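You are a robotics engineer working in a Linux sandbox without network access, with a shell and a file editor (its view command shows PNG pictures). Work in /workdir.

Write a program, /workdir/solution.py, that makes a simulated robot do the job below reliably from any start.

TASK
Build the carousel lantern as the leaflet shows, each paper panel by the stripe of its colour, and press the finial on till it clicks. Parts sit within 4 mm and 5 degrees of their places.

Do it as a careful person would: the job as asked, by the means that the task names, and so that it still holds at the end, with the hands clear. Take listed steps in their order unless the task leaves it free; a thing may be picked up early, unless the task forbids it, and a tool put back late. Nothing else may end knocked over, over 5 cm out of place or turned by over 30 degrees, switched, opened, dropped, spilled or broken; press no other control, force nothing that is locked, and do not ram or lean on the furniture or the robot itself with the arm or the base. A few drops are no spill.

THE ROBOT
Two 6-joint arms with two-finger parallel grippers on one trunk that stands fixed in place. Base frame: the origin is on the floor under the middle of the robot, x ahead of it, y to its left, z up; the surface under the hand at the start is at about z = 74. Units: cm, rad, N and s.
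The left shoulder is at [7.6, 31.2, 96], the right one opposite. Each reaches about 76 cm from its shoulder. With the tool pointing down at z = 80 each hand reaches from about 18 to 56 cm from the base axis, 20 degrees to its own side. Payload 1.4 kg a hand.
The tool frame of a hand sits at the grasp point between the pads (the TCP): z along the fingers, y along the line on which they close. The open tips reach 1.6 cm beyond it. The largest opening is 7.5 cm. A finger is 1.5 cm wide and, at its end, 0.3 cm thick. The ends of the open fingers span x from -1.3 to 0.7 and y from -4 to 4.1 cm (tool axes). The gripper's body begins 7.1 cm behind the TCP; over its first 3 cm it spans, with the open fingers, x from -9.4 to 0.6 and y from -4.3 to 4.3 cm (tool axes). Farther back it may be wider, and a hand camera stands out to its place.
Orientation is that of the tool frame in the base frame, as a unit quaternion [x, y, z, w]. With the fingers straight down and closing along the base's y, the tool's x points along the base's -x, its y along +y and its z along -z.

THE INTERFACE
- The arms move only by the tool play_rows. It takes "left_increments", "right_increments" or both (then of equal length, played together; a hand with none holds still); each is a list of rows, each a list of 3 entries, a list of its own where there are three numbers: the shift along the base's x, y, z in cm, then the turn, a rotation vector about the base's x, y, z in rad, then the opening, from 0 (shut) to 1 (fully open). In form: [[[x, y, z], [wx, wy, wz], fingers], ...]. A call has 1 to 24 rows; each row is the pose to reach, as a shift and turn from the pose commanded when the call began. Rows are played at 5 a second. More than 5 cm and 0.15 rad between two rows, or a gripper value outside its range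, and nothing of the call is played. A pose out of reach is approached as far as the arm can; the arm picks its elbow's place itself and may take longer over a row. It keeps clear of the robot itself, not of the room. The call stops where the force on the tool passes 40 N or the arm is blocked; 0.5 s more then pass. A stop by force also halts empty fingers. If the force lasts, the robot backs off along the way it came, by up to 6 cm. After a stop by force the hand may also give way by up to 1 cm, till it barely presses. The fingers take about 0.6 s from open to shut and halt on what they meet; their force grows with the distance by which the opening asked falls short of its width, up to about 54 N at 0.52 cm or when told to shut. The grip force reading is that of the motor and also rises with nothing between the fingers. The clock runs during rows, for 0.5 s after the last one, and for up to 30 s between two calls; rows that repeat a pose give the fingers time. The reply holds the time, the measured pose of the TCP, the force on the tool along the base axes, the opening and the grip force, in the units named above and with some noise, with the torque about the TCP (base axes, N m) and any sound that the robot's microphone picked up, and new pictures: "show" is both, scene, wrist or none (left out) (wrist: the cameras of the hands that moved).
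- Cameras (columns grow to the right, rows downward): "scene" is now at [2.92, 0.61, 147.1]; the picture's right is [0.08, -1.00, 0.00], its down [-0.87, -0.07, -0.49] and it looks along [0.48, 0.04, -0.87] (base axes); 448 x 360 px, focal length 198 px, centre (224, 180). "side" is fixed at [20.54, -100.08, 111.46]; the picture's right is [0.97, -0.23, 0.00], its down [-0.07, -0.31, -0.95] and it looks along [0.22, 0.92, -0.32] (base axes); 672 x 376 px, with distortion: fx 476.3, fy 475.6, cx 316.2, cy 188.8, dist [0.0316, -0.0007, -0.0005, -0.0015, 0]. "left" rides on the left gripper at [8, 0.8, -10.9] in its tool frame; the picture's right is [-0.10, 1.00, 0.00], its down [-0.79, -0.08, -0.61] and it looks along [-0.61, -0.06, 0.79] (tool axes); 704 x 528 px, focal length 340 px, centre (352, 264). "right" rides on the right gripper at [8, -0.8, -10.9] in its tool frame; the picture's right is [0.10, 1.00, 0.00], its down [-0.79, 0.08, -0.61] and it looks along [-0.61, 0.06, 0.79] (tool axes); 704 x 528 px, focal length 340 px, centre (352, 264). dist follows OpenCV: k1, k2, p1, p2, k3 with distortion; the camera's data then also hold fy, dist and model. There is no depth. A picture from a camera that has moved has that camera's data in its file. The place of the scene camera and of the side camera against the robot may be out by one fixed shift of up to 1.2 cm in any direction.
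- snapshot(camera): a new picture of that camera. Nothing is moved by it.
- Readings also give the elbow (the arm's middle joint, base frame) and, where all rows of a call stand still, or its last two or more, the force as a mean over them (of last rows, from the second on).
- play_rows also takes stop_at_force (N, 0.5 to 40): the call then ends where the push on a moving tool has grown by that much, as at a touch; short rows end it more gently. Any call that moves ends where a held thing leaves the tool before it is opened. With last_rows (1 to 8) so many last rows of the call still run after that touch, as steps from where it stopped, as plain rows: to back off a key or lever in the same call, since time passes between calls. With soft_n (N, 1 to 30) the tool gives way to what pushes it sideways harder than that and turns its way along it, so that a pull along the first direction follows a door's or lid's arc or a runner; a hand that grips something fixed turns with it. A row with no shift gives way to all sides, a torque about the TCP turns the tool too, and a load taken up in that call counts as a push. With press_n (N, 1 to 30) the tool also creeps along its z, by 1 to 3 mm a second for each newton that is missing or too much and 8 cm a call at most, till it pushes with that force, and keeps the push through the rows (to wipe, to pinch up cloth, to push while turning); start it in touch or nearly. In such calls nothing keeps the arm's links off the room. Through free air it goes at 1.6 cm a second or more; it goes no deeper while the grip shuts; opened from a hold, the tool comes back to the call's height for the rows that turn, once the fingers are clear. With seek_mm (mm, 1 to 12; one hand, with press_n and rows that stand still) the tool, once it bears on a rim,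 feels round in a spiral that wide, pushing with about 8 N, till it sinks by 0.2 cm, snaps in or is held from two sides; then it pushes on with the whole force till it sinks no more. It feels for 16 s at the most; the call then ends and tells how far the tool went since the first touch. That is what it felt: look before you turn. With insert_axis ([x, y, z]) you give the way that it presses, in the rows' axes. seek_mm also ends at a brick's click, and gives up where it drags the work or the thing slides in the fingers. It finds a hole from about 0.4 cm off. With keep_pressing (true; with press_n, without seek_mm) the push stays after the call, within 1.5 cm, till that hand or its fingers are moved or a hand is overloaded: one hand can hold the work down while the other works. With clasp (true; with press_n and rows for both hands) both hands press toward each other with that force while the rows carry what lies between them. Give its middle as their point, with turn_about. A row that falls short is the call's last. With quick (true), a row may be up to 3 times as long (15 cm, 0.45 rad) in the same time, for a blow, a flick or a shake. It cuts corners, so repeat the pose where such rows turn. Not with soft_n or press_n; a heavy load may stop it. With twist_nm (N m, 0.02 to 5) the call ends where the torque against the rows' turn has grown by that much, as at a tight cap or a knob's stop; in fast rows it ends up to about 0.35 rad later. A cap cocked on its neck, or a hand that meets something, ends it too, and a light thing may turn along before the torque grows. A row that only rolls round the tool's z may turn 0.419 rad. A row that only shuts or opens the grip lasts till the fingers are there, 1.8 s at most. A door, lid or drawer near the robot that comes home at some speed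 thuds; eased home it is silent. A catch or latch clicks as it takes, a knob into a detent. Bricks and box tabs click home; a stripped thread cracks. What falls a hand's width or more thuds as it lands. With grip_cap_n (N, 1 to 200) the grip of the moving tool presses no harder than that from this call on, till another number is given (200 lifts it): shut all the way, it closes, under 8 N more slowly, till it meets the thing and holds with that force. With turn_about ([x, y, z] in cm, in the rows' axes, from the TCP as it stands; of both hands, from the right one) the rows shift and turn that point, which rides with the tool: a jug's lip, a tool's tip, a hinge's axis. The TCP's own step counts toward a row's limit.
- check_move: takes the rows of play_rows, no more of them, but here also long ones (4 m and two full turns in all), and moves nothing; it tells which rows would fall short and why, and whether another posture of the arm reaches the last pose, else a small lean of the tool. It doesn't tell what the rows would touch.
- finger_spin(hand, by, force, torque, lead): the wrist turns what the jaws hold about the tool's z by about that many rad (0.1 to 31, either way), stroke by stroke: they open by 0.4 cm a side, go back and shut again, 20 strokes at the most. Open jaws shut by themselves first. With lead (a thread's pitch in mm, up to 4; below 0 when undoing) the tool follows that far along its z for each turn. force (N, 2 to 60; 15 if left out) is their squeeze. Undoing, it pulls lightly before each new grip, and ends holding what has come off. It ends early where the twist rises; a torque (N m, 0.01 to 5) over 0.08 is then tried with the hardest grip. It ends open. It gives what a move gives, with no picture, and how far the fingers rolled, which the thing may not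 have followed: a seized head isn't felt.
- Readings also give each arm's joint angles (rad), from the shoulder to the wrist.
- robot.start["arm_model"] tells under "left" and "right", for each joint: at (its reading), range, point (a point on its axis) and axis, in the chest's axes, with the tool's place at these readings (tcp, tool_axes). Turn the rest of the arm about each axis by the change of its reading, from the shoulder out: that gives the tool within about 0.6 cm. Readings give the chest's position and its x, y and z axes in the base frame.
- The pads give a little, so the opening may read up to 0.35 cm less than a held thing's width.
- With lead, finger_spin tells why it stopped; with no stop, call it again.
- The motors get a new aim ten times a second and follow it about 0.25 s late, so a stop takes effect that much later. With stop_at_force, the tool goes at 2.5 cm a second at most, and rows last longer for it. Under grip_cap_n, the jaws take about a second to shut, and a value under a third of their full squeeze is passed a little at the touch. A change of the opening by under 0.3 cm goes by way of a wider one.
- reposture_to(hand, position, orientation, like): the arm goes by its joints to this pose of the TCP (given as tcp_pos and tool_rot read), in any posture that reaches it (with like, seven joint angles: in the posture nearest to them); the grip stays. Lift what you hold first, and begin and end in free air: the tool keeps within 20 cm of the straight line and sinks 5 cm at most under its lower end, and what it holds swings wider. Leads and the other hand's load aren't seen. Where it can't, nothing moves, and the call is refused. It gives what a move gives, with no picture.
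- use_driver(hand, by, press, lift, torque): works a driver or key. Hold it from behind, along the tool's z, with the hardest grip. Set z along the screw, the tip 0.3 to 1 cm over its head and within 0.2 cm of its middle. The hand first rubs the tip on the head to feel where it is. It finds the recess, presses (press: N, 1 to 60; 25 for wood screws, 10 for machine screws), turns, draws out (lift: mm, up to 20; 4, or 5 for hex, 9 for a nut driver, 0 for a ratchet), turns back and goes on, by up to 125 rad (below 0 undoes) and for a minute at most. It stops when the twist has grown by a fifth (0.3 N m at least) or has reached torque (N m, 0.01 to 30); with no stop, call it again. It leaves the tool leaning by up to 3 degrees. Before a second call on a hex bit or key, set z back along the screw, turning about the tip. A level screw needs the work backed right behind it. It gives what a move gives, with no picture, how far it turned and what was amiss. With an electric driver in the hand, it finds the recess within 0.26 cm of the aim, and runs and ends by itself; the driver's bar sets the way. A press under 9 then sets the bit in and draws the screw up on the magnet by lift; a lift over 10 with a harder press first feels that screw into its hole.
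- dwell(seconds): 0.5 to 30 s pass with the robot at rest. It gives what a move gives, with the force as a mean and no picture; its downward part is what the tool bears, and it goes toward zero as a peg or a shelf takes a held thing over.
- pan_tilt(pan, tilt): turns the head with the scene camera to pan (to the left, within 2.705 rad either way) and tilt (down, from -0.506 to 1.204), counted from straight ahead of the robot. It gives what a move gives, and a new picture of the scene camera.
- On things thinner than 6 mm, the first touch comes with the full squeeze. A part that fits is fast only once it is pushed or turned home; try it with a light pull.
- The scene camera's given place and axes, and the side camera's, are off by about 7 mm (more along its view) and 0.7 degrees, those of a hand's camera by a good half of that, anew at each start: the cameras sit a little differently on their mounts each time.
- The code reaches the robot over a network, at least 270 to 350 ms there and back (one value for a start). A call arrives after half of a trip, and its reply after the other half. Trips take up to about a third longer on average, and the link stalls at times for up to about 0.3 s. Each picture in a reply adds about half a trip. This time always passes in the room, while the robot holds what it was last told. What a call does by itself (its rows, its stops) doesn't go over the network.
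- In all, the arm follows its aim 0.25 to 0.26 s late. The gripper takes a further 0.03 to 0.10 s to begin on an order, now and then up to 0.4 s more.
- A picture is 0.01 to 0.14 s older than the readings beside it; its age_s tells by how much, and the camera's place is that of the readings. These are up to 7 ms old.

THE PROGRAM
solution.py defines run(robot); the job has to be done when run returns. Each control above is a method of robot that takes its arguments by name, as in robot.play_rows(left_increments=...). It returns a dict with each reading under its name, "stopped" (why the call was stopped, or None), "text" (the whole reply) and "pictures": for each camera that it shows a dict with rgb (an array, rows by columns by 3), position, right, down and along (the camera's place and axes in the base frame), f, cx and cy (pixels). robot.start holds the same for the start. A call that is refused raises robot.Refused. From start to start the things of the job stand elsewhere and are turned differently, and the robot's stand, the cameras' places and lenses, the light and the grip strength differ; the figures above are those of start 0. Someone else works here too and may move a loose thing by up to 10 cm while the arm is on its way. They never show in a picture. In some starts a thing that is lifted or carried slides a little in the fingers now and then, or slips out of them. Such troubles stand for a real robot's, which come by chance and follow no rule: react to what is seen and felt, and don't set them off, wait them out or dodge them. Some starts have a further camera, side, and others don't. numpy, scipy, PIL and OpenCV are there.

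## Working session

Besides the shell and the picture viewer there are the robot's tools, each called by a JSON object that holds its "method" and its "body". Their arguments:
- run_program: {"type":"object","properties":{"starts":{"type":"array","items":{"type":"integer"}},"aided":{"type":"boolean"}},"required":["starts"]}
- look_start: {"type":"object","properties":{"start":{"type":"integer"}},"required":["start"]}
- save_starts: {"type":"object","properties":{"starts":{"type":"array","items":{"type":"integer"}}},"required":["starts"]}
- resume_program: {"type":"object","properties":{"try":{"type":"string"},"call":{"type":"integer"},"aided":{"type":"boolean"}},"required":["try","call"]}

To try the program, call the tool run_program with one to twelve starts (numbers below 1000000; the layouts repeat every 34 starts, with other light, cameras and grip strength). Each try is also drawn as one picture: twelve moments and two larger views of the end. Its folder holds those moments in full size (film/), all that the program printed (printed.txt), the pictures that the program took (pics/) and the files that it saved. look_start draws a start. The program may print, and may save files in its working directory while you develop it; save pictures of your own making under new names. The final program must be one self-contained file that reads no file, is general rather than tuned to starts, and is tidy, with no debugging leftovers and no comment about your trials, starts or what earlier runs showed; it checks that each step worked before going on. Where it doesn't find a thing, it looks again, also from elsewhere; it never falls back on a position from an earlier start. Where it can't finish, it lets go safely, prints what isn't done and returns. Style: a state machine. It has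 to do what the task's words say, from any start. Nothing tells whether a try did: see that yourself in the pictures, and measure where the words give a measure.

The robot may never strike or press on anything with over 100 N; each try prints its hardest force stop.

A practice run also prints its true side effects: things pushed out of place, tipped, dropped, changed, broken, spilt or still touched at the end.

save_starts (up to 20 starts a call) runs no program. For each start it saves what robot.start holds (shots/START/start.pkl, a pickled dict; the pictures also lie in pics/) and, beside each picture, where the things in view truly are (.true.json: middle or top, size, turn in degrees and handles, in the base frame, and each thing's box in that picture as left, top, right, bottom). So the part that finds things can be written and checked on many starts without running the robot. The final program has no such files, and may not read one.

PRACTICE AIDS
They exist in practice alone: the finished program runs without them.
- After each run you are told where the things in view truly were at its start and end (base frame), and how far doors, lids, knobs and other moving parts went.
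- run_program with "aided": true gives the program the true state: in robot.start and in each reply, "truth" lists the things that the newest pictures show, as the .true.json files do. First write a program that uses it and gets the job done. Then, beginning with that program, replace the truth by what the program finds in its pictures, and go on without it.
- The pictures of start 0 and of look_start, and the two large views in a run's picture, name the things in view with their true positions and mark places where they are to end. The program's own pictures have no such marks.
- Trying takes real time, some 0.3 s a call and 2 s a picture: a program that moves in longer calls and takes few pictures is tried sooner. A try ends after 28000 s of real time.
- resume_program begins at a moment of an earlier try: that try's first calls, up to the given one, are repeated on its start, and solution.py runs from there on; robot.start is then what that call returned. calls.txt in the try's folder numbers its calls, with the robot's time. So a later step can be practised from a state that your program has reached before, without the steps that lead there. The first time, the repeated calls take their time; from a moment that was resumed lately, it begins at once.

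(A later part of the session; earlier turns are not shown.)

```bash
cd /workdir; cat src/parts.py
```

```text
# ---------------------------------------------------------------- the parts, and how they may be held

UNNOTICED = np.array([0.08, 0.08, 0.08, 0.008, 0.008, 0.008])      # how far anything may have shifted unseen
SLIDE = np.array([0.1, 0.03, 0.1, 0.006, 0.04, 0.006])             # how a part shifts between the pads (tool axes)
HOVER = 1.8                                                        # the height over a rim at which a part arrives
SNUG = np.array([0.03, 0.03, 0.01, 0.003, 0.003, 0.02])            # the play of a tenon in its hole
TOLERANCE = (0.4, 5 * DEGREE)                                      # how far a part may sit from its place
WORKPLACE = np.array([44.0, 0.0, TABLE_Z])                         # the middle of what the hands reach


@contextlib.contextmanager
def supposing(thing, T, is_placed=False):
    """For a while the thing counts as standing at this pose."""
    before = thing.parent, thing.local, thing.is_placed
    thing.parent, thing.local, thing.is_placed = None, T, is_placed
    try:
        yield
    finally:
        thing.parent, thing.local, thing.is_placed = before


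def resting(height, count=1, span=2 * math.pi, lean=0.0):
    """A way to rest on a level surface: with the origin this high, leaning so far, and turned in equal steps."""
    yaws = (np.arange(count) - (count - 1) / 2) * span / count
    return [np.array([pose(height * UP, rot_z(yaw) @ rot_y(lean)) for yaw in yaws])]


class Thing(Body):
    """Something on the table. It is searched for in steps of `step`; its height and tilt vary by `wobble`."""

    proof = GOOD_FIT            # how well its outline has to fit where it is first found
    headings, rolls = 1, 1      # the ways to lie that look alike
    is_small = False            # it is easily mistaken, so it has to be found from near by and from two sides
    trust = 1.0                 # the weight of what its outline tells
    on_edge = (0.4, 0.22)       # how it is raised and tilted on uneven ground
    floors = ()                 # what it may stand on, and so does not count as hiding its foot

    def __init__(self, kit, name, shape, rests, step, wobble=(0.003, 1e-4)):
        super().__init__(kit.world, name, shape)
        self.kit, self.rests, self.step, self.wobble = kit, rests, step, wobble
        self.balls = shape_balls(shape)
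        self.is_stowed = False      # it stands in a hole or a slot, and moves only with its parent
        self.is_missed = False      # it has to be looked for before it is used
        self.is_placed, self.last_seen = False, None
        self.home = None            # where a hand has taken it from
        self.hint = None            # the cost and the direction of a first view that a second one has to bear out
        self.slid = HERE            # how far the robot has slid it

    def all_balls(self, T):
        """Balls that fill the thing and its riders when it has this pose."""
        return np.vstack([moved_balls(T @ local, member.balls) for member, local in self.family()])

    def forget(self):
        """It is not where it was thought to be."""
        self.last_seen = self.last_seen if self.hint else self.pose()[:3, 3]
        self.parent, self.local, self.hint, self.is_stowed, self.is_snug = None, None, None, False, False

    def middle(self, T=None):
        return apply(self.pose() if T is None else T, self.balls[:, :3].mean(0))

    def lookalikes(self, T):
        """The poses that colours alone do not tell from this one."""
        if tilt_of(T) < 1.0:
            return [T]
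        middle = pose(self.middle(T))
        return [middle @ pose(turn=rot_z(2 * math.pi * k / self.headings)) @ inv(middle) @ T @ pose(turn=rot_z(n * QUARTER))
                for k in range(self.headings) for n in range(self.rolls)]

    def merit(self, sighting):
        """More than 0 where a sighting shows this thing."""
        return sighting.found - self.proof if sighting.found > self.proof and sighting.colour() > 0.25 else 0.0

    def on_the_level(self, shift, turn, wobble):
        """The covariance of a move over the surface that the thing stands on."""
        return self.spread((shift, shift, wobble[0], wobble[1], wobble[1], turn), pose(self.pose()[:3, 3]))

    def leeway(self):
        """Covariances of how it may have moved since it was last seen: as a rule, and at worst."""
        return self.on_the_level(0.08, 0.008, (0.003, 1e-4)), self.on_the_level(1.2, 0.1, self.wobble)

    def is_sure(self):
        base = self.kit.base
        return (self.is_known() and base.is_known() and self.hint is None
                and np.trace(self.world.doubt(base, self)[:3, :3]) < 0.45 ** 2)


class Grip:
    """A tool pose in a part's frame that puts the pads, this far beyond the TCP, on a point."""

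    def __init__(self, point, yaw, pitch, depth, cost=0.0, roll=0):
        R = down(yaw * DEGREE, pitch * DEGREE, roll * DEGREE)
        self.pose, self.cost = pose(np.array(point, float) - depth * R[:, 2], R), cost + abs(roll) / 6


class Part(Thing):
    """A piece of the lantern. Its `tips` go `entry` deep into its place; it is lifted by `lift` to come free."""

    sides, width, spare, force = 24, 1.0, 2.4, 54
    lift, entry, tips = 2.0, 1.0, [(0.0, 0.0, 0.0)]
    aim = (0.08, 0.08, 0.2, 0.03, 0.03, 0.3)      # how well it is lined up over its place
    play, bite = 0.35, 0.27                       # it is in with its tips within this play, and this deep
    glide = 0.3                                   # it may be let go this high, and slides home by itself
    ways_in = ("plain", "stir")
    fits_snugly, has_flanks = False, True
    may_lie = True                                # the fingers find a hold on it when it lies on the table

    def __init__(self, kit, name, shape, rests, step=0.8, wobble=(0.03, 0.005)):
        super().__init__(kit, name, shape, rests, step, wobble)
        self.turns = [pose(turn=rot_z(2 * math.pi * k / self.sides)) for k in range(self.sides)]
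        self.mouth = pose(np.mean(self.tips, 0))
        self.bad_holds = []
        body = Solids([(shape, HERE)])
        hand = kit.rig.arms[0].hand_balls(self.width + self.spare)
        self.grips = [g for g in self.ways_to_hold() if body.gap(moved_balls(g.pose, hand)) > 0.25]

    def ways_to_hold(self):
        raise NotImplementedError

    def places(self):
        """The poses in which the part may end."""
        raise NotImplementedError

    def next_places(self):
        return self.places()

    def bearers(self):
        """The things to be measured when the part goes to its place."""
        return [self.kit.base]

    def rise(self):
        """How far it has to be lifted to come free."""
        return max(self.lift, self.entry + 1.0) if self.parent is self.kit.base else self.lift

    def heights(self, slack):
        """How high over its place it is let go and is brought in; with slack (up to 1) the two are nearer together."""
        return slack * self.glide, self.entry + HOVER * (1.0 - slack / 2)

    def awkwardness(self, tool):
        """A cost for putting it in with the tool in this pose."""
        return 0.0

    def squared(self, hold):
        """What becomes of a hold when the pads have centred the part and turned it square to themselves."""
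        across = hold[:3, 1] * [1.0, 1.0, 0.0]
        across = unit(across if self.sides > 4 else across * (np.abs(across) == np.abs(across).max()))
        R, pads = rot(np.cross(hold[:3, 1], across)) @ hold[:3, :3], apply(hold, UP)
        return pose(pads - (pads @ across) * across - R[:, 2], R)

    def come_square(self, arm):
        """Takes in that the part lies flat between the pads of the hand that holds it."""
        hold = self.squared(inv(self.local))
        pads = pose(apply(hold, UP), np.array([np.cross(hold[:3, 1], UP), hold[:3, 1], UP]).T)
        A = adjoint(inv(pads))
        firmness = np.square([0.0, 1 / 0.06, 0.0, self.has_flanks / 0.012, 0.0, (self.sides <= 4) / 0.012])
        self.world.measure(arm, self, inv(hold), (A.T * firmness) @ A, np.zeros(6))

    def regain(self, picture):
        """Searches a picture for the held part, over all the ways in which it may have slid between the pads."""
        local, pads, sightings = self.local, pose(UP), []
        steps = (0.0, -0.6, 0.6, -1.2, 1.2)
        for x, z, turn in itertools.product(steps, steps, (0.0, -0.2, 0.2)):
            self.local = pads @ pose((x, 0.0, z), rot_y(turn)) @ inv(pads) @ local
            sightings.append(Sighting(picture, self, self.spread(2.2 * SLIDE, self.parent.tool)))
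        self.local = local
        best = max(sightings, key=lambda sighting: sighting.is_telling and sighting.matched * sighting.found)
        log('    regain', self.name, best.found, best.is_telling and best.matched, sightings[0].found, sightings.index(best))  #D
        if not best.is_telling or best.found < (0.75 if picture.camera is self.parent.camera else 0.55):
            return False
        self.world.loosen(self, 8 * SLIDE, self.parent.tool)
        best.take_in(False)
        return True

    def vagueness(self):
        """How unsure it is where the tips are over the base: the largest level deviation, and its bearing."""
        doubt = self.world.doubt(self.kit.base, self)
        levers = [self.pose()[:2, :3] @ np.hstack([np.eye(3), -hat(np.array(tip))]) for tip in self.tips]
        sizes, ways = np.linalg.eigh(np.mean([lever @ doubt @ lever.T for lever in levers], 0))
        return math.sqrt(sizes[1]), math.atan2(ways[1, 1], ways[0, 1])

    def nearest_place(self, goal):
        """The end pose, as now known, that is most like this one."""
        place = min(self.places(), key=lambda T: distance(T, goal))
        if self.sides > 4:
            return place @ pose(turn=rot_z(yaw_of(inv(place) @ goal)))
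        return min((place @ turn for turn in self.turns), key=lambda T: angle(T, goal))

    def is_like(self, T):
        """Whether it has about this pose."""
        return (np.linalg.norm(self.middle(T) - self.middle()) < 2.0
                and min(angle(T @ turn, self.pose()) for turn in self.turns) < 0.45)

    def over(self, goal):
        """How far the tips are from where they belong: the most that one is off to the side, and too high."""
        miss = apply(inv(goal) @ self.pose(), self.tips) - self.tips
        return float(np.hypot(miss[:, 0], miss[:, 1]).max()), float(miss[:, 2].max())

    def is_in(self, goal):
        aside, height = self.over(goal)
        return aside < self.play and height < self.entry - self.bite

    def is_right(self, margin=0.15):
        """Whether it sits in its place, with this share of the tolerance to spare."""
        goal = self.nearest_place(self.pose())
        shift = max(distance(goal, self.pose()), np.linalg.norm(self.middle(goal) - self.middle()))
        return max(shift / TOLERANCE[0], angle(goal, self.pose()) / TOLERANCE[1]) < 1.0 - margin

    def leeway(self):
        unnoticed = self.spread(UNNOTICED)
        if isinstance(self.parent, Arm):
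            slide = self.spread(SLIDE, self.parent.tool)
            return slide + 0.1 * unnoticed, 30 * slide
        if self.is_stowed:
            return (0.1 * unnoticed, 0 * unnoticed) if self.is_snug else (unnoticed, 9 * unnoticed)
        return unnoticed, self.on_the_level(1.0, 0.1, self.on_edge)


class Light(Part):
    sides, width, spare, force, entry = 36, 3.6, 2.0, 30, WELL_DEPTH
    proof, is_small, trust = 0.76, True, 0.3
    aim = (0.08, 0.08, 0.2, 0.04, 0.04, 0.3)

    def ways_to_hold(self):
        return [Grip((0.005 * pitch, 0, 1.25 + 0.004 * abs(pitch)), 0, pitch, 1.2, abs(pitch - 20) / 20 + 2 * (pitch > 50), roll)
                for pitch in (-30, -15, 0, 15, 28, 38, 46, 52) for roll in (0, -9, 9, -17, 17)]

    def places(self):
        wells = [self.kit.base.pose() @ pose((0, y, -WELL_DEPTH)) for y in (-WELL, WELL)]
        taken = [light.pose() for light in self.kit.lights if light.is_placed and light is not self]
        return [well for well in wells if all(distance(well, T) > 2.5 for T in taken)]

    def is_entering(self):
        """Whether it is held so near to a well that the well's rim may be taken for its own."""
        return isinstance(self.parent, Arm) and min(distance(well, self.pose()) for well in self.places()) < self.entry + 1.0

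    def leeway(self):
        near, far = super().leeway()
        return near, far * (not self.is_entering())

    def regain(self, picture):
        return not self.is_entering() and super().regain(picture)


class Spindle(Part):
    width, lift, entry, tips = 1.6, TENON + 1.0, TENON, [(0.0, 0.0, -TENON)]
    ways_in, fits_snugly = ("stir",), True
    headings, is_small = 2, True

    def ways_to_hold(self):
        return [Grip((0, 0, 1.9), 0, pitch, 0.6, abs(pitch - 28) / 20) for pitch in (-30, -15, 15, 28, 38, 46, 78)]

    def places(self):
        return [self.kit.base.pose()]


class Carousel(Part):
    width, lift, entry, tips = 1.4, 4.5, 1.5, [(0.0, 0.0, -1.5)]

    def ways_to_hold(self):
        return [Grip((0, 0, 1.3), 0, pitch, 0.9, abs(pitch - 15) / 20) for pitch in (0, 15, 28, 38, 46)]

    def places(self):
        return [pose(apply(self.kit.spindle.pose(), SPINDLE_HEIGHT * UP), self.kit.base.pose()[:3, :3])]

    def bearers(self):
        return [self.kit.base, self.kit.spindle]


class Post(Part):
    sides, width, spare, lift, entry, tips = 1, 1.8, 2.0, TENON + 1.0, TENON, [(0.0, 0.0, -TENON)]
    aim = (0.08, 0.08, 0.2, 0.03, 0.03, 0.025)
    ways_in, fits_snugly, glide = ("stir", "stir", "lean"), True, 0.5
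    headings, rolls, is_small = 2, 4, True

    def ways_to_hold(self):
        return [Grip((0, 0, z), yaw, pitch, 0.3, z / 5 + abs(pitch - 28) / 25) for yaw in (0, 90, 180, 270)
                for z in (4, 6.5, 9, 11.5) for pitch in (-70, -55, -40, -20, 0, 15, 28, 40, 52, 65, 78)]

    def places(self):
        sockets = [self.kit.base.pose() @ pose(turn=rot_z(k * QUARTER)) @ pose((-SOCKET, SOCKET, 0)) for k in range(4)]
        taken = [post.pose() for post in self.kit.posts if post.is_placed and post is not self]
        return [socket for socket in sockets if all(distance(socket, T) > 2.5 for T in taken)]

    def next_places(self):
        """The socket that is hardest to get at from the rack's side, while few posts are in the way."""
        side = math.copysign(0.5, self.kit.rack.pose()[1, 3])
        return [max(self.places(), key=lambda T: T[0, 3] - side * T[1, 3])]


class Panel(Part):
    sides, width, spare, lift, entry = 2, 0.35, 2.4, 3.6, POST_HEIGHT
    tips = [(0.0, -PANEL_HALF, 0.0), (0.0, PANEL_HALF, 0.0)]
    aim = (0.06, 0.08, 0.2, 0.015, 0.03, 0.008)
    ways_in, glide, may_lie = ("plain", "rock", "plain", "stir"), 1.5, False

    def __init__(self, kit, colour):
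        super().__init__(kit, colour + " panel", panel_shape(colour), resting(0.17, 24, lean=QUARTER), 1.2)
        self.colour = colour

    def ways_to_hold(self):
        by_top = [Grip((0, y, PANEL_HEIGHT - 0.7), 90, pitch, 0.8, abs(y) / 4 + abs(pitch - 15) / 40)
                  for y in (-4.5, -2.2, 0, 2.2, 4.5) for pitch in (-45, -30, -15, 0, 15, 30, 45, 55, 65, 75)]
        by_side = [Grip((0, 0.7 - PANEL_HALF, z), 90, pitch, 0.8, 2.0) for z in (4, 7, 10) for pitch in (40, 60, 85, 115)]
        return by_top + by_side

    def awkwardness(self, tool):
        return np.square(max(0.0, 130.0 - tilt_of(tool) / DEGREE) / 7.0)

    def places(self):
        return [self.kit.base.pose() @ pose(turn=rot_z(STRIPES.index(self.colour) * QUARTER)) @ pose((SOCKET, 0, 0))]


class Frame(Part):
    sides, width, spare, lift, entry = 4, 1.8, 2.4, 2.5, 1.3
    tips = [(x, y, 0.0) for x in (-SOCKET, SOCKET) for y in (-SOCKET, SOCKET)]
    aim, play = (0.1, 0.1, 0.2, 0.015, 0.015, 0.01), 0.5

    def ways_to_hold(self):
        return [Grip((x, 0, 0.62 + 0.003 * pitch), 0, pitch, 1.25, abs(pitch - 10) / 20)
                for x in (-3.1, 2.4) for pitch in (0, 12, 24, 36)]

    def places(self):
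        return [self.kit.base.pose() @ pose((0, 0, POST_HEIGHT))]


class Finial(Part):
    width, spare, entry, glide, bite, has_flanks = 2.8, 2.0, 1.0, 0.0, 0.2, False
    headings, is_small, on_edge, trust = 12, True, (0.35, 0.03), 0.5

    def merit(self, sighting):
        return sighting.found and 0.5 * (sighting.found + sighting.outline.stands_out() - 1.12 - 0.1 * tilt_of(self.pose()))

    def ways_to_hold(self):
        return [Grip((0, 0, 2.05), 0, pitch, depth, abs(pitch - 10) / 20 + 6.0 * (depth - 0.8))
                for pitch in range(-105, 121, 15) for depth in (0.8, 1.25)]

    def places(self):
        return [self.kit.frame.pose() @ pose((0, 0, FRAME_THICKNESS))]

    def bearers(self):
        return [self.kit.base, self.kit.frame]


class Bar(Part):
    """The rack's bar, which holds the posts and serves as a handle."""

    sides, width, spare, lift = 2, 3.2, 2.0, 0.0

    def ways_to_hold(self):
        return [Grip((x, 0, 1.35), 0, pitch, 0.9, abs(pitch - 20) / 20)
                for x in (-9.5, -5.8, 0, 5.8, 9.5) for pitch in (0, 15, 28, 40)]


class Kit:
    """All things on the table, and the search for them in a picture."""

    def __init__(self, rig):
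        self.rig, self.world = rig, rig.world
        self.trunk = Body(self.world, "trunk", trunk_shape())
        self.world.put(self.trunk, HERE, np.zeros(6))
        self.table = Thing(self, "table", table_shape(), resting(0.0, 5, 0.25), 2.0)
        self.table.proof = FAIR_FIT
        self.leaflet = Thing(self, "leaflet", leaflet_shape(), resting(0.0, 9, 0.9, 0.49), 2.0, (0.3, 0.02))
        self.base = Thing(self, "base", base_shape(), resting(BASE_TOP - TABLE_Z, 36), 1.5)
        self.rack = Thing(self, "rack", rack_shape(), resting(BOARD_TOP - TABLE_Z, 36), 1.5)
        self.tray = Thing(self, "tray", tray_shape(), resting(BOARD_TOP - TABLE_Z, 9, 1.2), 1.5)
        self.lights = [Light(self, "tea light %d" % k, light_shape(), resting(0.0)) for k in (1, 2)]
        self.spindle = Spindle(self, "spindle", spindle_shape(), resting(0.8, 24, lean=QUARTER))
        self.carousel = Carousel(self, "carousel", carousel_shape(), resting(5.8) + resting(3.6), 1.0, (0.7, 0.06))
        self.posts = [Post(self, "post %d" % k, post_shape(), resting(0.9, 36, lean=QUARTER)) for k in (1, 2, 3, 4)]
        self.panels = [Panel(self, colour) for colour in RACK_ORDER]
        self.frame = Frame(self, "top frame", frame_shape(), resting(0.9, 12, QUARTER), 1.0, (0.4, 0.05))
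        self.finial = Finial(self, "finial", finial_shape(), resting(1.4, 8, lean=QUARTER) + resting(0.0))
        self.finial.floors = (self.trunk, self.table, self.tray)
        self.steps = [self.lights, [self.spindle], [self.carousel], self.posts, self.panels, [self.frame], [self.finial]]
        self.steps = [list(s) for s in self.steps]  #D
        self.parts = [part for step in self.steps for part in step]

        self.stow(Bar(self, "rack's bar", bar_shape(), []), self.rack, pose((0, BAR_Y, 0)), 0.1 * SNUG)
        self.stow(self.spindle, self.rack, pose((*SPINDLE_AT, TENON + 0.05)), 1.3 * SNUG)
        for post, x in zip(self.posts, RACK_SLOTS):
            self.stow(post, self.rack, pose((x, BAR_Y, TENON + 0.05)), 1.3 * SNUG)
        self.stow_panels()

    def stow(self, part, parent, local, sigma, is_snug=True):
        self.world.put(part, local, sigma, parent)
        part.is_stowed, part.is_snug = True, is_snug

    def stow_panels(self):
        for panel, x in zip(self.panels, RACK_SLOTS):
            self.stow(panel, self.rack, pose((x, PANEL_Y, 0)), (0.08, 0.12, 0.02, 0.002, 0.03, 0.01), False)

    def sort_panels(self, picture):
        """Tells by their colours which panel stands in which slot of the rack."""
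        slots = np.array([inv(picture.camera.pose()) @ panel.pose() for panel in self.panels])
        scores = {panel: picture.colour_score(panel.shape.spots[panel.shape.spots[:, 2] > 10], slots, 1.0)
                  for panel in self.panels}
        self.panels[:] = max(itertools.permutations(self.panels),
                             key=lambda order: sum(scores[panel][k] for k, panel in enumerate(order)))
        log('  order', [p.colour for p in self.panels], np.array([scores[p] for p in self.panels]))  #D
        self.stow_panels()

    def fix(self, part):
        """The part is in its place for good."""
        if part.fits_snugly:
            self.stow(part, self.base, inv(self.base.pose()) @ part.nearest_place(part.pose()), SNUG)
        part.is_placed = part.is_stowed = True

    def to_do(self):
        return [part for part in self.parts if not part.is_placed]

    def next_parts(self):
        """What is left of the first step that is not done."""
        steps = [[part for part in step if not part.is_placed] for step in self.steps]
        return next((step for step in steps if step), [])

    def loose(self):
        """What stands about by itself, the big things first."""
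        parts = [part for part in self.parts if not part.is_stowed and not isinstance(part.parent, Arm)]
        return [self.base, self.rack, self.tray] + parts

    def loose_near(self, point):
        return [thing for thing in self.loose() if thing.is_known()
                and balls_gap(moved_balls(thing.pose(), thing.balls), np.array([[*point[:2], TABLE_Z, 0.0]])) < 13.0]

    def usual_place(self, thing):
        """Where a thing that has not been seen yet is looked for first."""
        board = self.rack if thing in self.lights else self.tray
        is_near_board = isinstance(thing, Part) and board.is_known()
        return (3 * board.pose()[:3, 3] + WORKPLACE) / 4 if is_near_board else WORKPLACE

    def on_the_table(self, points):
        if not self.table.is_known():
            return np.ones(len(points), bool)
        return (np.abs(apply(inv(self.table.pose()), points)[:, :2]) < TABLE_HALF).all(1)

    def grid(self, step, centre=None):
        """Points of the table within the robot's view, or near a point."""
        low, high = ((17, -75), (85, 62)) if centre is None else (centre[:2] - 13, centre[:2] + 13)
        points = np.mgrid[low[0]:high[0]:step, low[1]:high[1]:step, TABLE_Z:TABLE_Z + 1].reshape(3, -1).T
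        return points[self.on_the_table(points)]

    def carriers(self, thing, points):
        """For points of the table: the height of the surface that this thing would find there, and whose it is."""
        heights, owners = np.full(len(points), TABLE_Z), np.full(len(points), None)
        boards = [(self.tray, BOARD_HALF), (self.rack, BOARD_HALF)]
        for carrier, half in boards + [(self.base, BASE_HALF)] * (thing.home is not None):
            if isinstance(thing, Part) and carrier.is_known():
                on = (np.abs(apply(inv(carrier.pose()), points)[:, :2]) < half).all(1)
                heights[on], owners[on] = carrier.pose()[2, 3], carrier
        return heights, owners

    def resting_poses(self, thing, rest, points):
        """The poses in which a thing rests in this way at these points of the table."""
        points = np.column_stack([points[:, :2], self.carriers(thing, points)[0]])
        poses = np.tile(rest, (len(points), 1, 1))
        poses[:, :3, 3] += np.repeat(points, len(rest), 0)
        return poses

    def beside(self, thing):
        """The solids of all else that stands on the table."""
        return Solids([(b.shape, b.pose()) for b in self.world.things()
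                       if not b.rides_on(thing) and b not in (self.table, self.trunk)])

    def free_spots(self, thing, step):
        """Points a little over the table and what lies on it, where there is room for a thing."""
        points, others = self.grid(step), self.beside(thing)
        points[:, 2] = self.carriers(thing, points)[0] + 1.7
        return points[[others.gap(np.array([[*point, 0.0]])) > 1.0 for point in points]]

    def guesses(self, picture, thing, centre=None):
        """The likeliest poses of a thing by the colours in a picture, where no other thing stands; the best first."""
        others, points, found = self.beside(thing), self.grid(thing.step, centre), []

        def is_possible(T):
            balls = moved_balls(T, thing.balls)
            return not isinstance(thing, Part) or (others.gap(balls) > -0.9 and picture.frames(balls[:, :3]).all())

        for rest in thing.rests:
            some = picture.likeliest(thing, self.resting_poses(thing, rest, points), thing.step, is_possible)
            log('    guess', thing.name, [(round(s, 2), *T[:2, 3].round().tolist()) for s, T in some])  #D
            found += [(score, T) for score, T in some if score > 0.7 * some[0][0]]
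        return [T for _, T in sorted(found, key=lambda guess: -guess[0])]

    def best_sighting(self, picture, thing, centre):
        """The best of all guesses by its outline: cost, pose, sighting and what the thing stands on."""
        options = []
        guesses = [T for T in self.guesses(picture, thing, centre) if picture.overlooks(T[:3, 3]) or not thing.is_small]
        for T in itertools.chain(*map(thing.lookalikes, guesses)):
            heights, owners = self.carriers(thing, around(thing.middle(T), 1.7))
            wobble = np.maximum(thing.wobble, thing.on_edge) if np.ptp(heights) > 0.1 else thing.wobble
            with supposing(thing, T):
                sighting = Sighting(picture, thing, thing.on_the_level(thing.step, 0.12, wobble))
                merit = thing.merit(sighting)
            if merit > 0.0:
                log('      try', T[:3, 3], np.degrees(tilt_of(T)), sighting.found, merit)  #D
                options.append((0.06 * tilt_of(T) - merit, T, sighting, owners[-1]))
        return cheapest(options)

    def discover(self, picture, thing, centre=None):
        """Searches a picture for a thing and measures it; the world stays as it is if the thing is not found."""
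        cost, *found = self.best_sighting(picture, thing, centre)
        if not found:
            return False
        (T, sighting, owner), hint = found, thing.hint
        before, ray = hint and thing.pose(), unit(T[:3, 3] - picture.camera.pose()[:3, 3])
        if hint and cost > hint[0] + 0.1 * (distance(before, T) < 6.0) and not thing.is_like(picture.camera.pose() @ sighting.seen):
            return False
        self.world.put(thing, T, np.zeros(6))
        sighting.take_in(True)
        if owner in (self.rack, self.base):
            self.world.attach(thing, owner)
        if not (hint and thing.is_like(before)):
            thing.hint = (cost, ray) if thing.is_small else None
        elif ray @ hint[1] < 0.94:
            thing.hint = None
        log('    FOUND', thing.name, sighting.found, cost, thing.hint is None, show(thing.pose()))  #D
        return True

    def spot(self, picture, thing):
        """Measures a thing where it is thought to be or, if it is loose and not there, nearby."""
        if not thing.is_known():
            return self.discover(picture, thing)
        if thing.hint and self.discover(picture, thing):
            return True
        found = picture.locate(thing)
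        if found is False and isinstance(thing.parent, Arm):
            return thing.regain(picture)
        if found is False and thing in self.loose() and not thing.hint:
            return self.discover(picture, thing, thing.pose()[:3, 3])
        return found
```

```bash
cd /workdir; cat src/kin.py; cat src/debug.py | head -80; sed -n 505,560p runs/017_start40/calls.txt | cut -c1-200
```

```text
# ---------------------------------------------------------------- arm kinematics
# Joints, alike for both arms: heading, shoulder, elbow, wrist pitch, wrist swing, roll.

HANDS = ("left", "right")
SIDE = {"left": 1.0, "right": -1.0}
UPPER_ARM, FOREARM, FOREARM_BEND = 26.4, math.hypot(24.5, 6.0), math.atan2(6.0, 24.5)
WRIST_LINK = 7.395
TCP_FROM_WRIST = np.array([4.4, 0.0, 16.63])
JOINT_LOW = np.array([-2.5, -1.535, 0.24, -1.535, -1.535, -2.059])
JOINT_HIGH = np.array([2.5, 2.059, 3.054, 1.535, 1.535, 2.059])
FLIP = np.diag([-1.0, 1.0, -1.0])


def other(hand):
    return "left" if hand == "right" else "right"


def shoulder(hand):
    return np.array([6.0, 30.0 * SIDE[hand], 96.0])


def joints_from_reading(hand, angles):
    s = SIDE[hand]
    return np.array([-s * angles[0], angles[1], angles[3], angles[4],
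                     s * (angles[5] - math.pi / 2), s * angles[6]])


def chain(hand, q):
    """The tool's pose, and a point on and the direction of each joint's axis."""
    ch, sh = math.cos(q[0]), math.sin(q[0])
    ahead, across = np.array([ch, sh, 0.0]), np.array([-sh, ch, 0.0])
    p0 = shoulder(hand)
    p1 = p0 + 2.0 * ahead
    p2 = p1 + UPPER_ARM * (math.sin(q[1]) * ahead + math.cos(q[1]) * UP)
    a = q[1] + q[2] - FOREARM_BEND
    p3 = p2 + FOREARM * (math.sin(a) * ahead + math.cos(a) * UP)
    a = q[1] + q[2] + q[3] - math.pi
    swing_axis = math.cos(a) * ahead - math.sin(a) * UP
    link = math.sin(a) * ahead + math.cos(a) * UP
    p4 = p3 - WRIST_LINK * link
    c, s = math.cos(q[4]), math.sin(q[4])
    side, back = c * across + s * link, c * link - s * across
    c, s = math.cos(q[5]), math.sin(q[5])
    R = np.array([-c * swing_axis - s * side, c * side - s * swing_axis, -back]).T
    return (pose(p4 + R @ TCP_FROM_WRIST, R), np.array([p0, p1, p2, p3, p4, p4]),
            np.array([UP, across, across, across, swing_axis, back]))


def forward(hand, q):
    return chain(hand, q)[0]


def jacobian(hand, q):
    T, points, axes = chain(hand, q)
    return np.vstack([np.cross(axes, T[:3, 3] - points).T, axes.T])


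def inverse(hand, T):
    """The elbow-up joints for a tool pose, or None beyond the arm's length."""
    R = T[:3, :3]
    w = T[:3, 3] - R @ TCP_FROM_WRIST - shoulder(hand)
    heading = math.atan2(w[1], w[0])
    ch, sh = math.cos(heading), math.sin(heading)
    M = np.array([[ch, sh, 0.0], [-sh, ch, 0.0], [0.0, 0.0, 1.0]]) @ R @ FLIP
    pitch = math.atan2(M[0, 2], M[2, 2])
    swing = -math.asin(min(1.0, max(-1.0, M[1, 2])))
    roll = math.atan2(M[1, 0], M[1, 1])
    r = math.hypot(w[0], w[1]) - 2.0 + WRIST_LINK * math.sin(pitch)
    z = w[2] + WRIST_LINK * math.cos(pitch)
    c = (r * r + z * z - UPPER_ARM ** 2 - FOREARM ** 2) / (2 * UPPER_ARM * FOREARM)
    if abs(c) >= 1.0:
        return None
    bend = math.acos(c)
    lift = math.atan2(r, z) - math.atan2(FOREARM * math.sin(bend), UPPER_ARM + FOREARM * c)
    elbow = bend + FOREARM_BEND
    return np.array([heading, lift, elbow, wrap(pitch + math.pi - lift - elbow), swing, roll])


def joint_margin(q):
    """How far (rad) the nearest joint is from its end, or the elbow from being stretched."""
    room = np.minimum(q - JOINT_LOW, JOINT_HIGH - q)
    room[2] = min(0.5 * (q[2] - JOINT_LOW[2] - 0.15), JOINT_HIGH[2] - q[2])
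    return float(room.min())


def camera_mount(hand):
    """The nominal pose of a hand's camera in its tool frame."""
    s = SIDE[hand]
    R = np.array([[-0.0975 * s, 0.9952, 0.0], [-0.7871, -0.077 * s, -0.612], [-0.6091, -0.0597 * s, 0.7908]]).T
    return pose([8.0, 0.78 * s, -10.9], Rotation.from_matrix(R).as_matrix())

import traceback as _tb, pickle as _pk, os as _os, time as _time, zlib as _zl
_LOG=open('log.txt','a')
_T=[0.0];_N=[0]
def log(*a):
    with np.printoptions(precision=1,suppress=True,linewidth=200):
        print('%4.0f'%_T[0],*[('%.2f'%x if isinstance(x,float) else x) for x in a],file=_LOG,flush=True)
def show(T):
    return 'mm[%.1f %.1f %.1f] deg[%.1f %.1f %.1f]'%(*10*T[:3,3],*np.degrees(rotvec(T[:3,:3])))
def dump_state(rig):
    w=rig.world
    return dict(P=w.covariance.copy(),arms=[dict(errors=a.errors.copy(),read=a.read,play=a.play,opening=a.opening,aim=a.aim,trail=a.trail.copy(),lean=a.lean,grip=a.grip,held=a.held and a.held.name) for a in rig.arms],
        bodies=[(n.name,None if n.parent is None else getattr(n.parent,'name',None) or n.parent.hand,n.local,n.slots.start) for n in w.nodes if isinstance(n,Body)])
def instrument(robot):
    class Spy:
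        Refused=getattr(robot,'Refused',Exception);start=robot.start;rig=None;calls=0;truth=None
        def __getattr__(s,name):
            def f(**k):
                s.calls+=1;r=getattr(robot,name)(**k)
                if 't' in r: _T[0]=r['t']
                if name=='check_move':
                    if 'every row' not in r['text']: log('CHECKED',r['text'][:200])
                elif name=='snapshot': s.data=r['pictures'][k['camera']];s.cam=k['camera'];s.truth=r.get('truth')
                else:
                    ex=[l for l in r['text'].split('\n') if l and not l.startswith(('stops so far','left_','right_','chest','head','t:','right joints','left joints','right joints allow','left joints allow'))]
                    if ex or r.get('stopped'): log('NOTE call',s.calls,name,ex,r.get('stopped'))
                return r
            return f
    spy=Spy();init=Picture.__init__;loc=Picture.locate
    def pinit(self,world,*a):
        init(self,world,*a);_N[0]+=1;self.n=_N[0]
        open('p%03d.pkl'%self.n,'wb').write(_zl.compress(_pk.dumps(dict(cam=spy.cam,data={k:v for k,v in spy.data.items() if k!='rgb'},state=dump_state(world.arms[0].rig),rgb=spy.data['rgb'] if spy.cam=='scene' else None,call=spy.calls,truth=spy.truth)),1))
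        log('  PIC',self.n,spy.cam,'call',spy.calls)
    def ploc(self,body,*a,**k):
        M=inv(self.camera.pose())@body.pose();f=loc(self,body,*a,**k)
        if f is not None: log('    see' if f else '    MISS',body.name,'%.2f chi %.0f len %.0f sh %.2f far %.1f'%self.last,show(inv(M)@inv(self.camera.pose())@body.pose()) if f else '')
        return f
    Picture.__init__=pinit;Picture.locate=ploc
    return spy
505 879.8 s check_move
506 885.6 s play_rows
507 887.7 s play_rows
508 888.0 s snapshot
509 893.5 s play_rows
510 893.8 s snapshot
511 895.7 s check_move
512 898.1 s play_rows
513 898.5 s snapshot
514 899.2 s snapshot
515 901.0 s play_rows
516 901.4 s snapshot
517 902.0 s snapshot
518 903.8 s play_rows
519 904.1 s snapshot
520 904.8 s snapshot
521 908.0 s play_rows
522 908.3 s snapshot
523 909.0 s snapshot
524 911.0 s play_rows
525 912.8 s play_rows
526 913.2 s snapshot
527 913.8 s snapshot
528 915.2 s check_move
529 916.7 s play_rows
530 917.0 s snapshot
531 917.6 s snapshot
532 919.5 s play_rows
533 921.3 s play_rows
534 923.1 s play_rows
535 924.8 s play_rows
536 926.2 s play_rows
537 926.5 s snapshot
538 927.2 s snapshot
539 929.0 s play_rows
540 930.6 s play_rows
541 932.2 s play_rows
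542 933.6 s play_rows
543 935.3 s play_rows
544 935.7 s snapshot
545 936.4 s snapshot
546 938.5 s play_rows
547 940.1 s play_rows
548 941.7 s play_rows
549 943.4 s play_rows
550 945.2 s play_rows
551 949.0 s play_rows
552 949.4 s snapshot
553 950.0 s snapshot
554 952.1 s check_move
555 957.8 s play_rows
556 963.2 s play_rows
557 963.5 s snapshot
558 967.6 s play_rows
559 968.0 s snapshot
560 972.3 s play_rows
```

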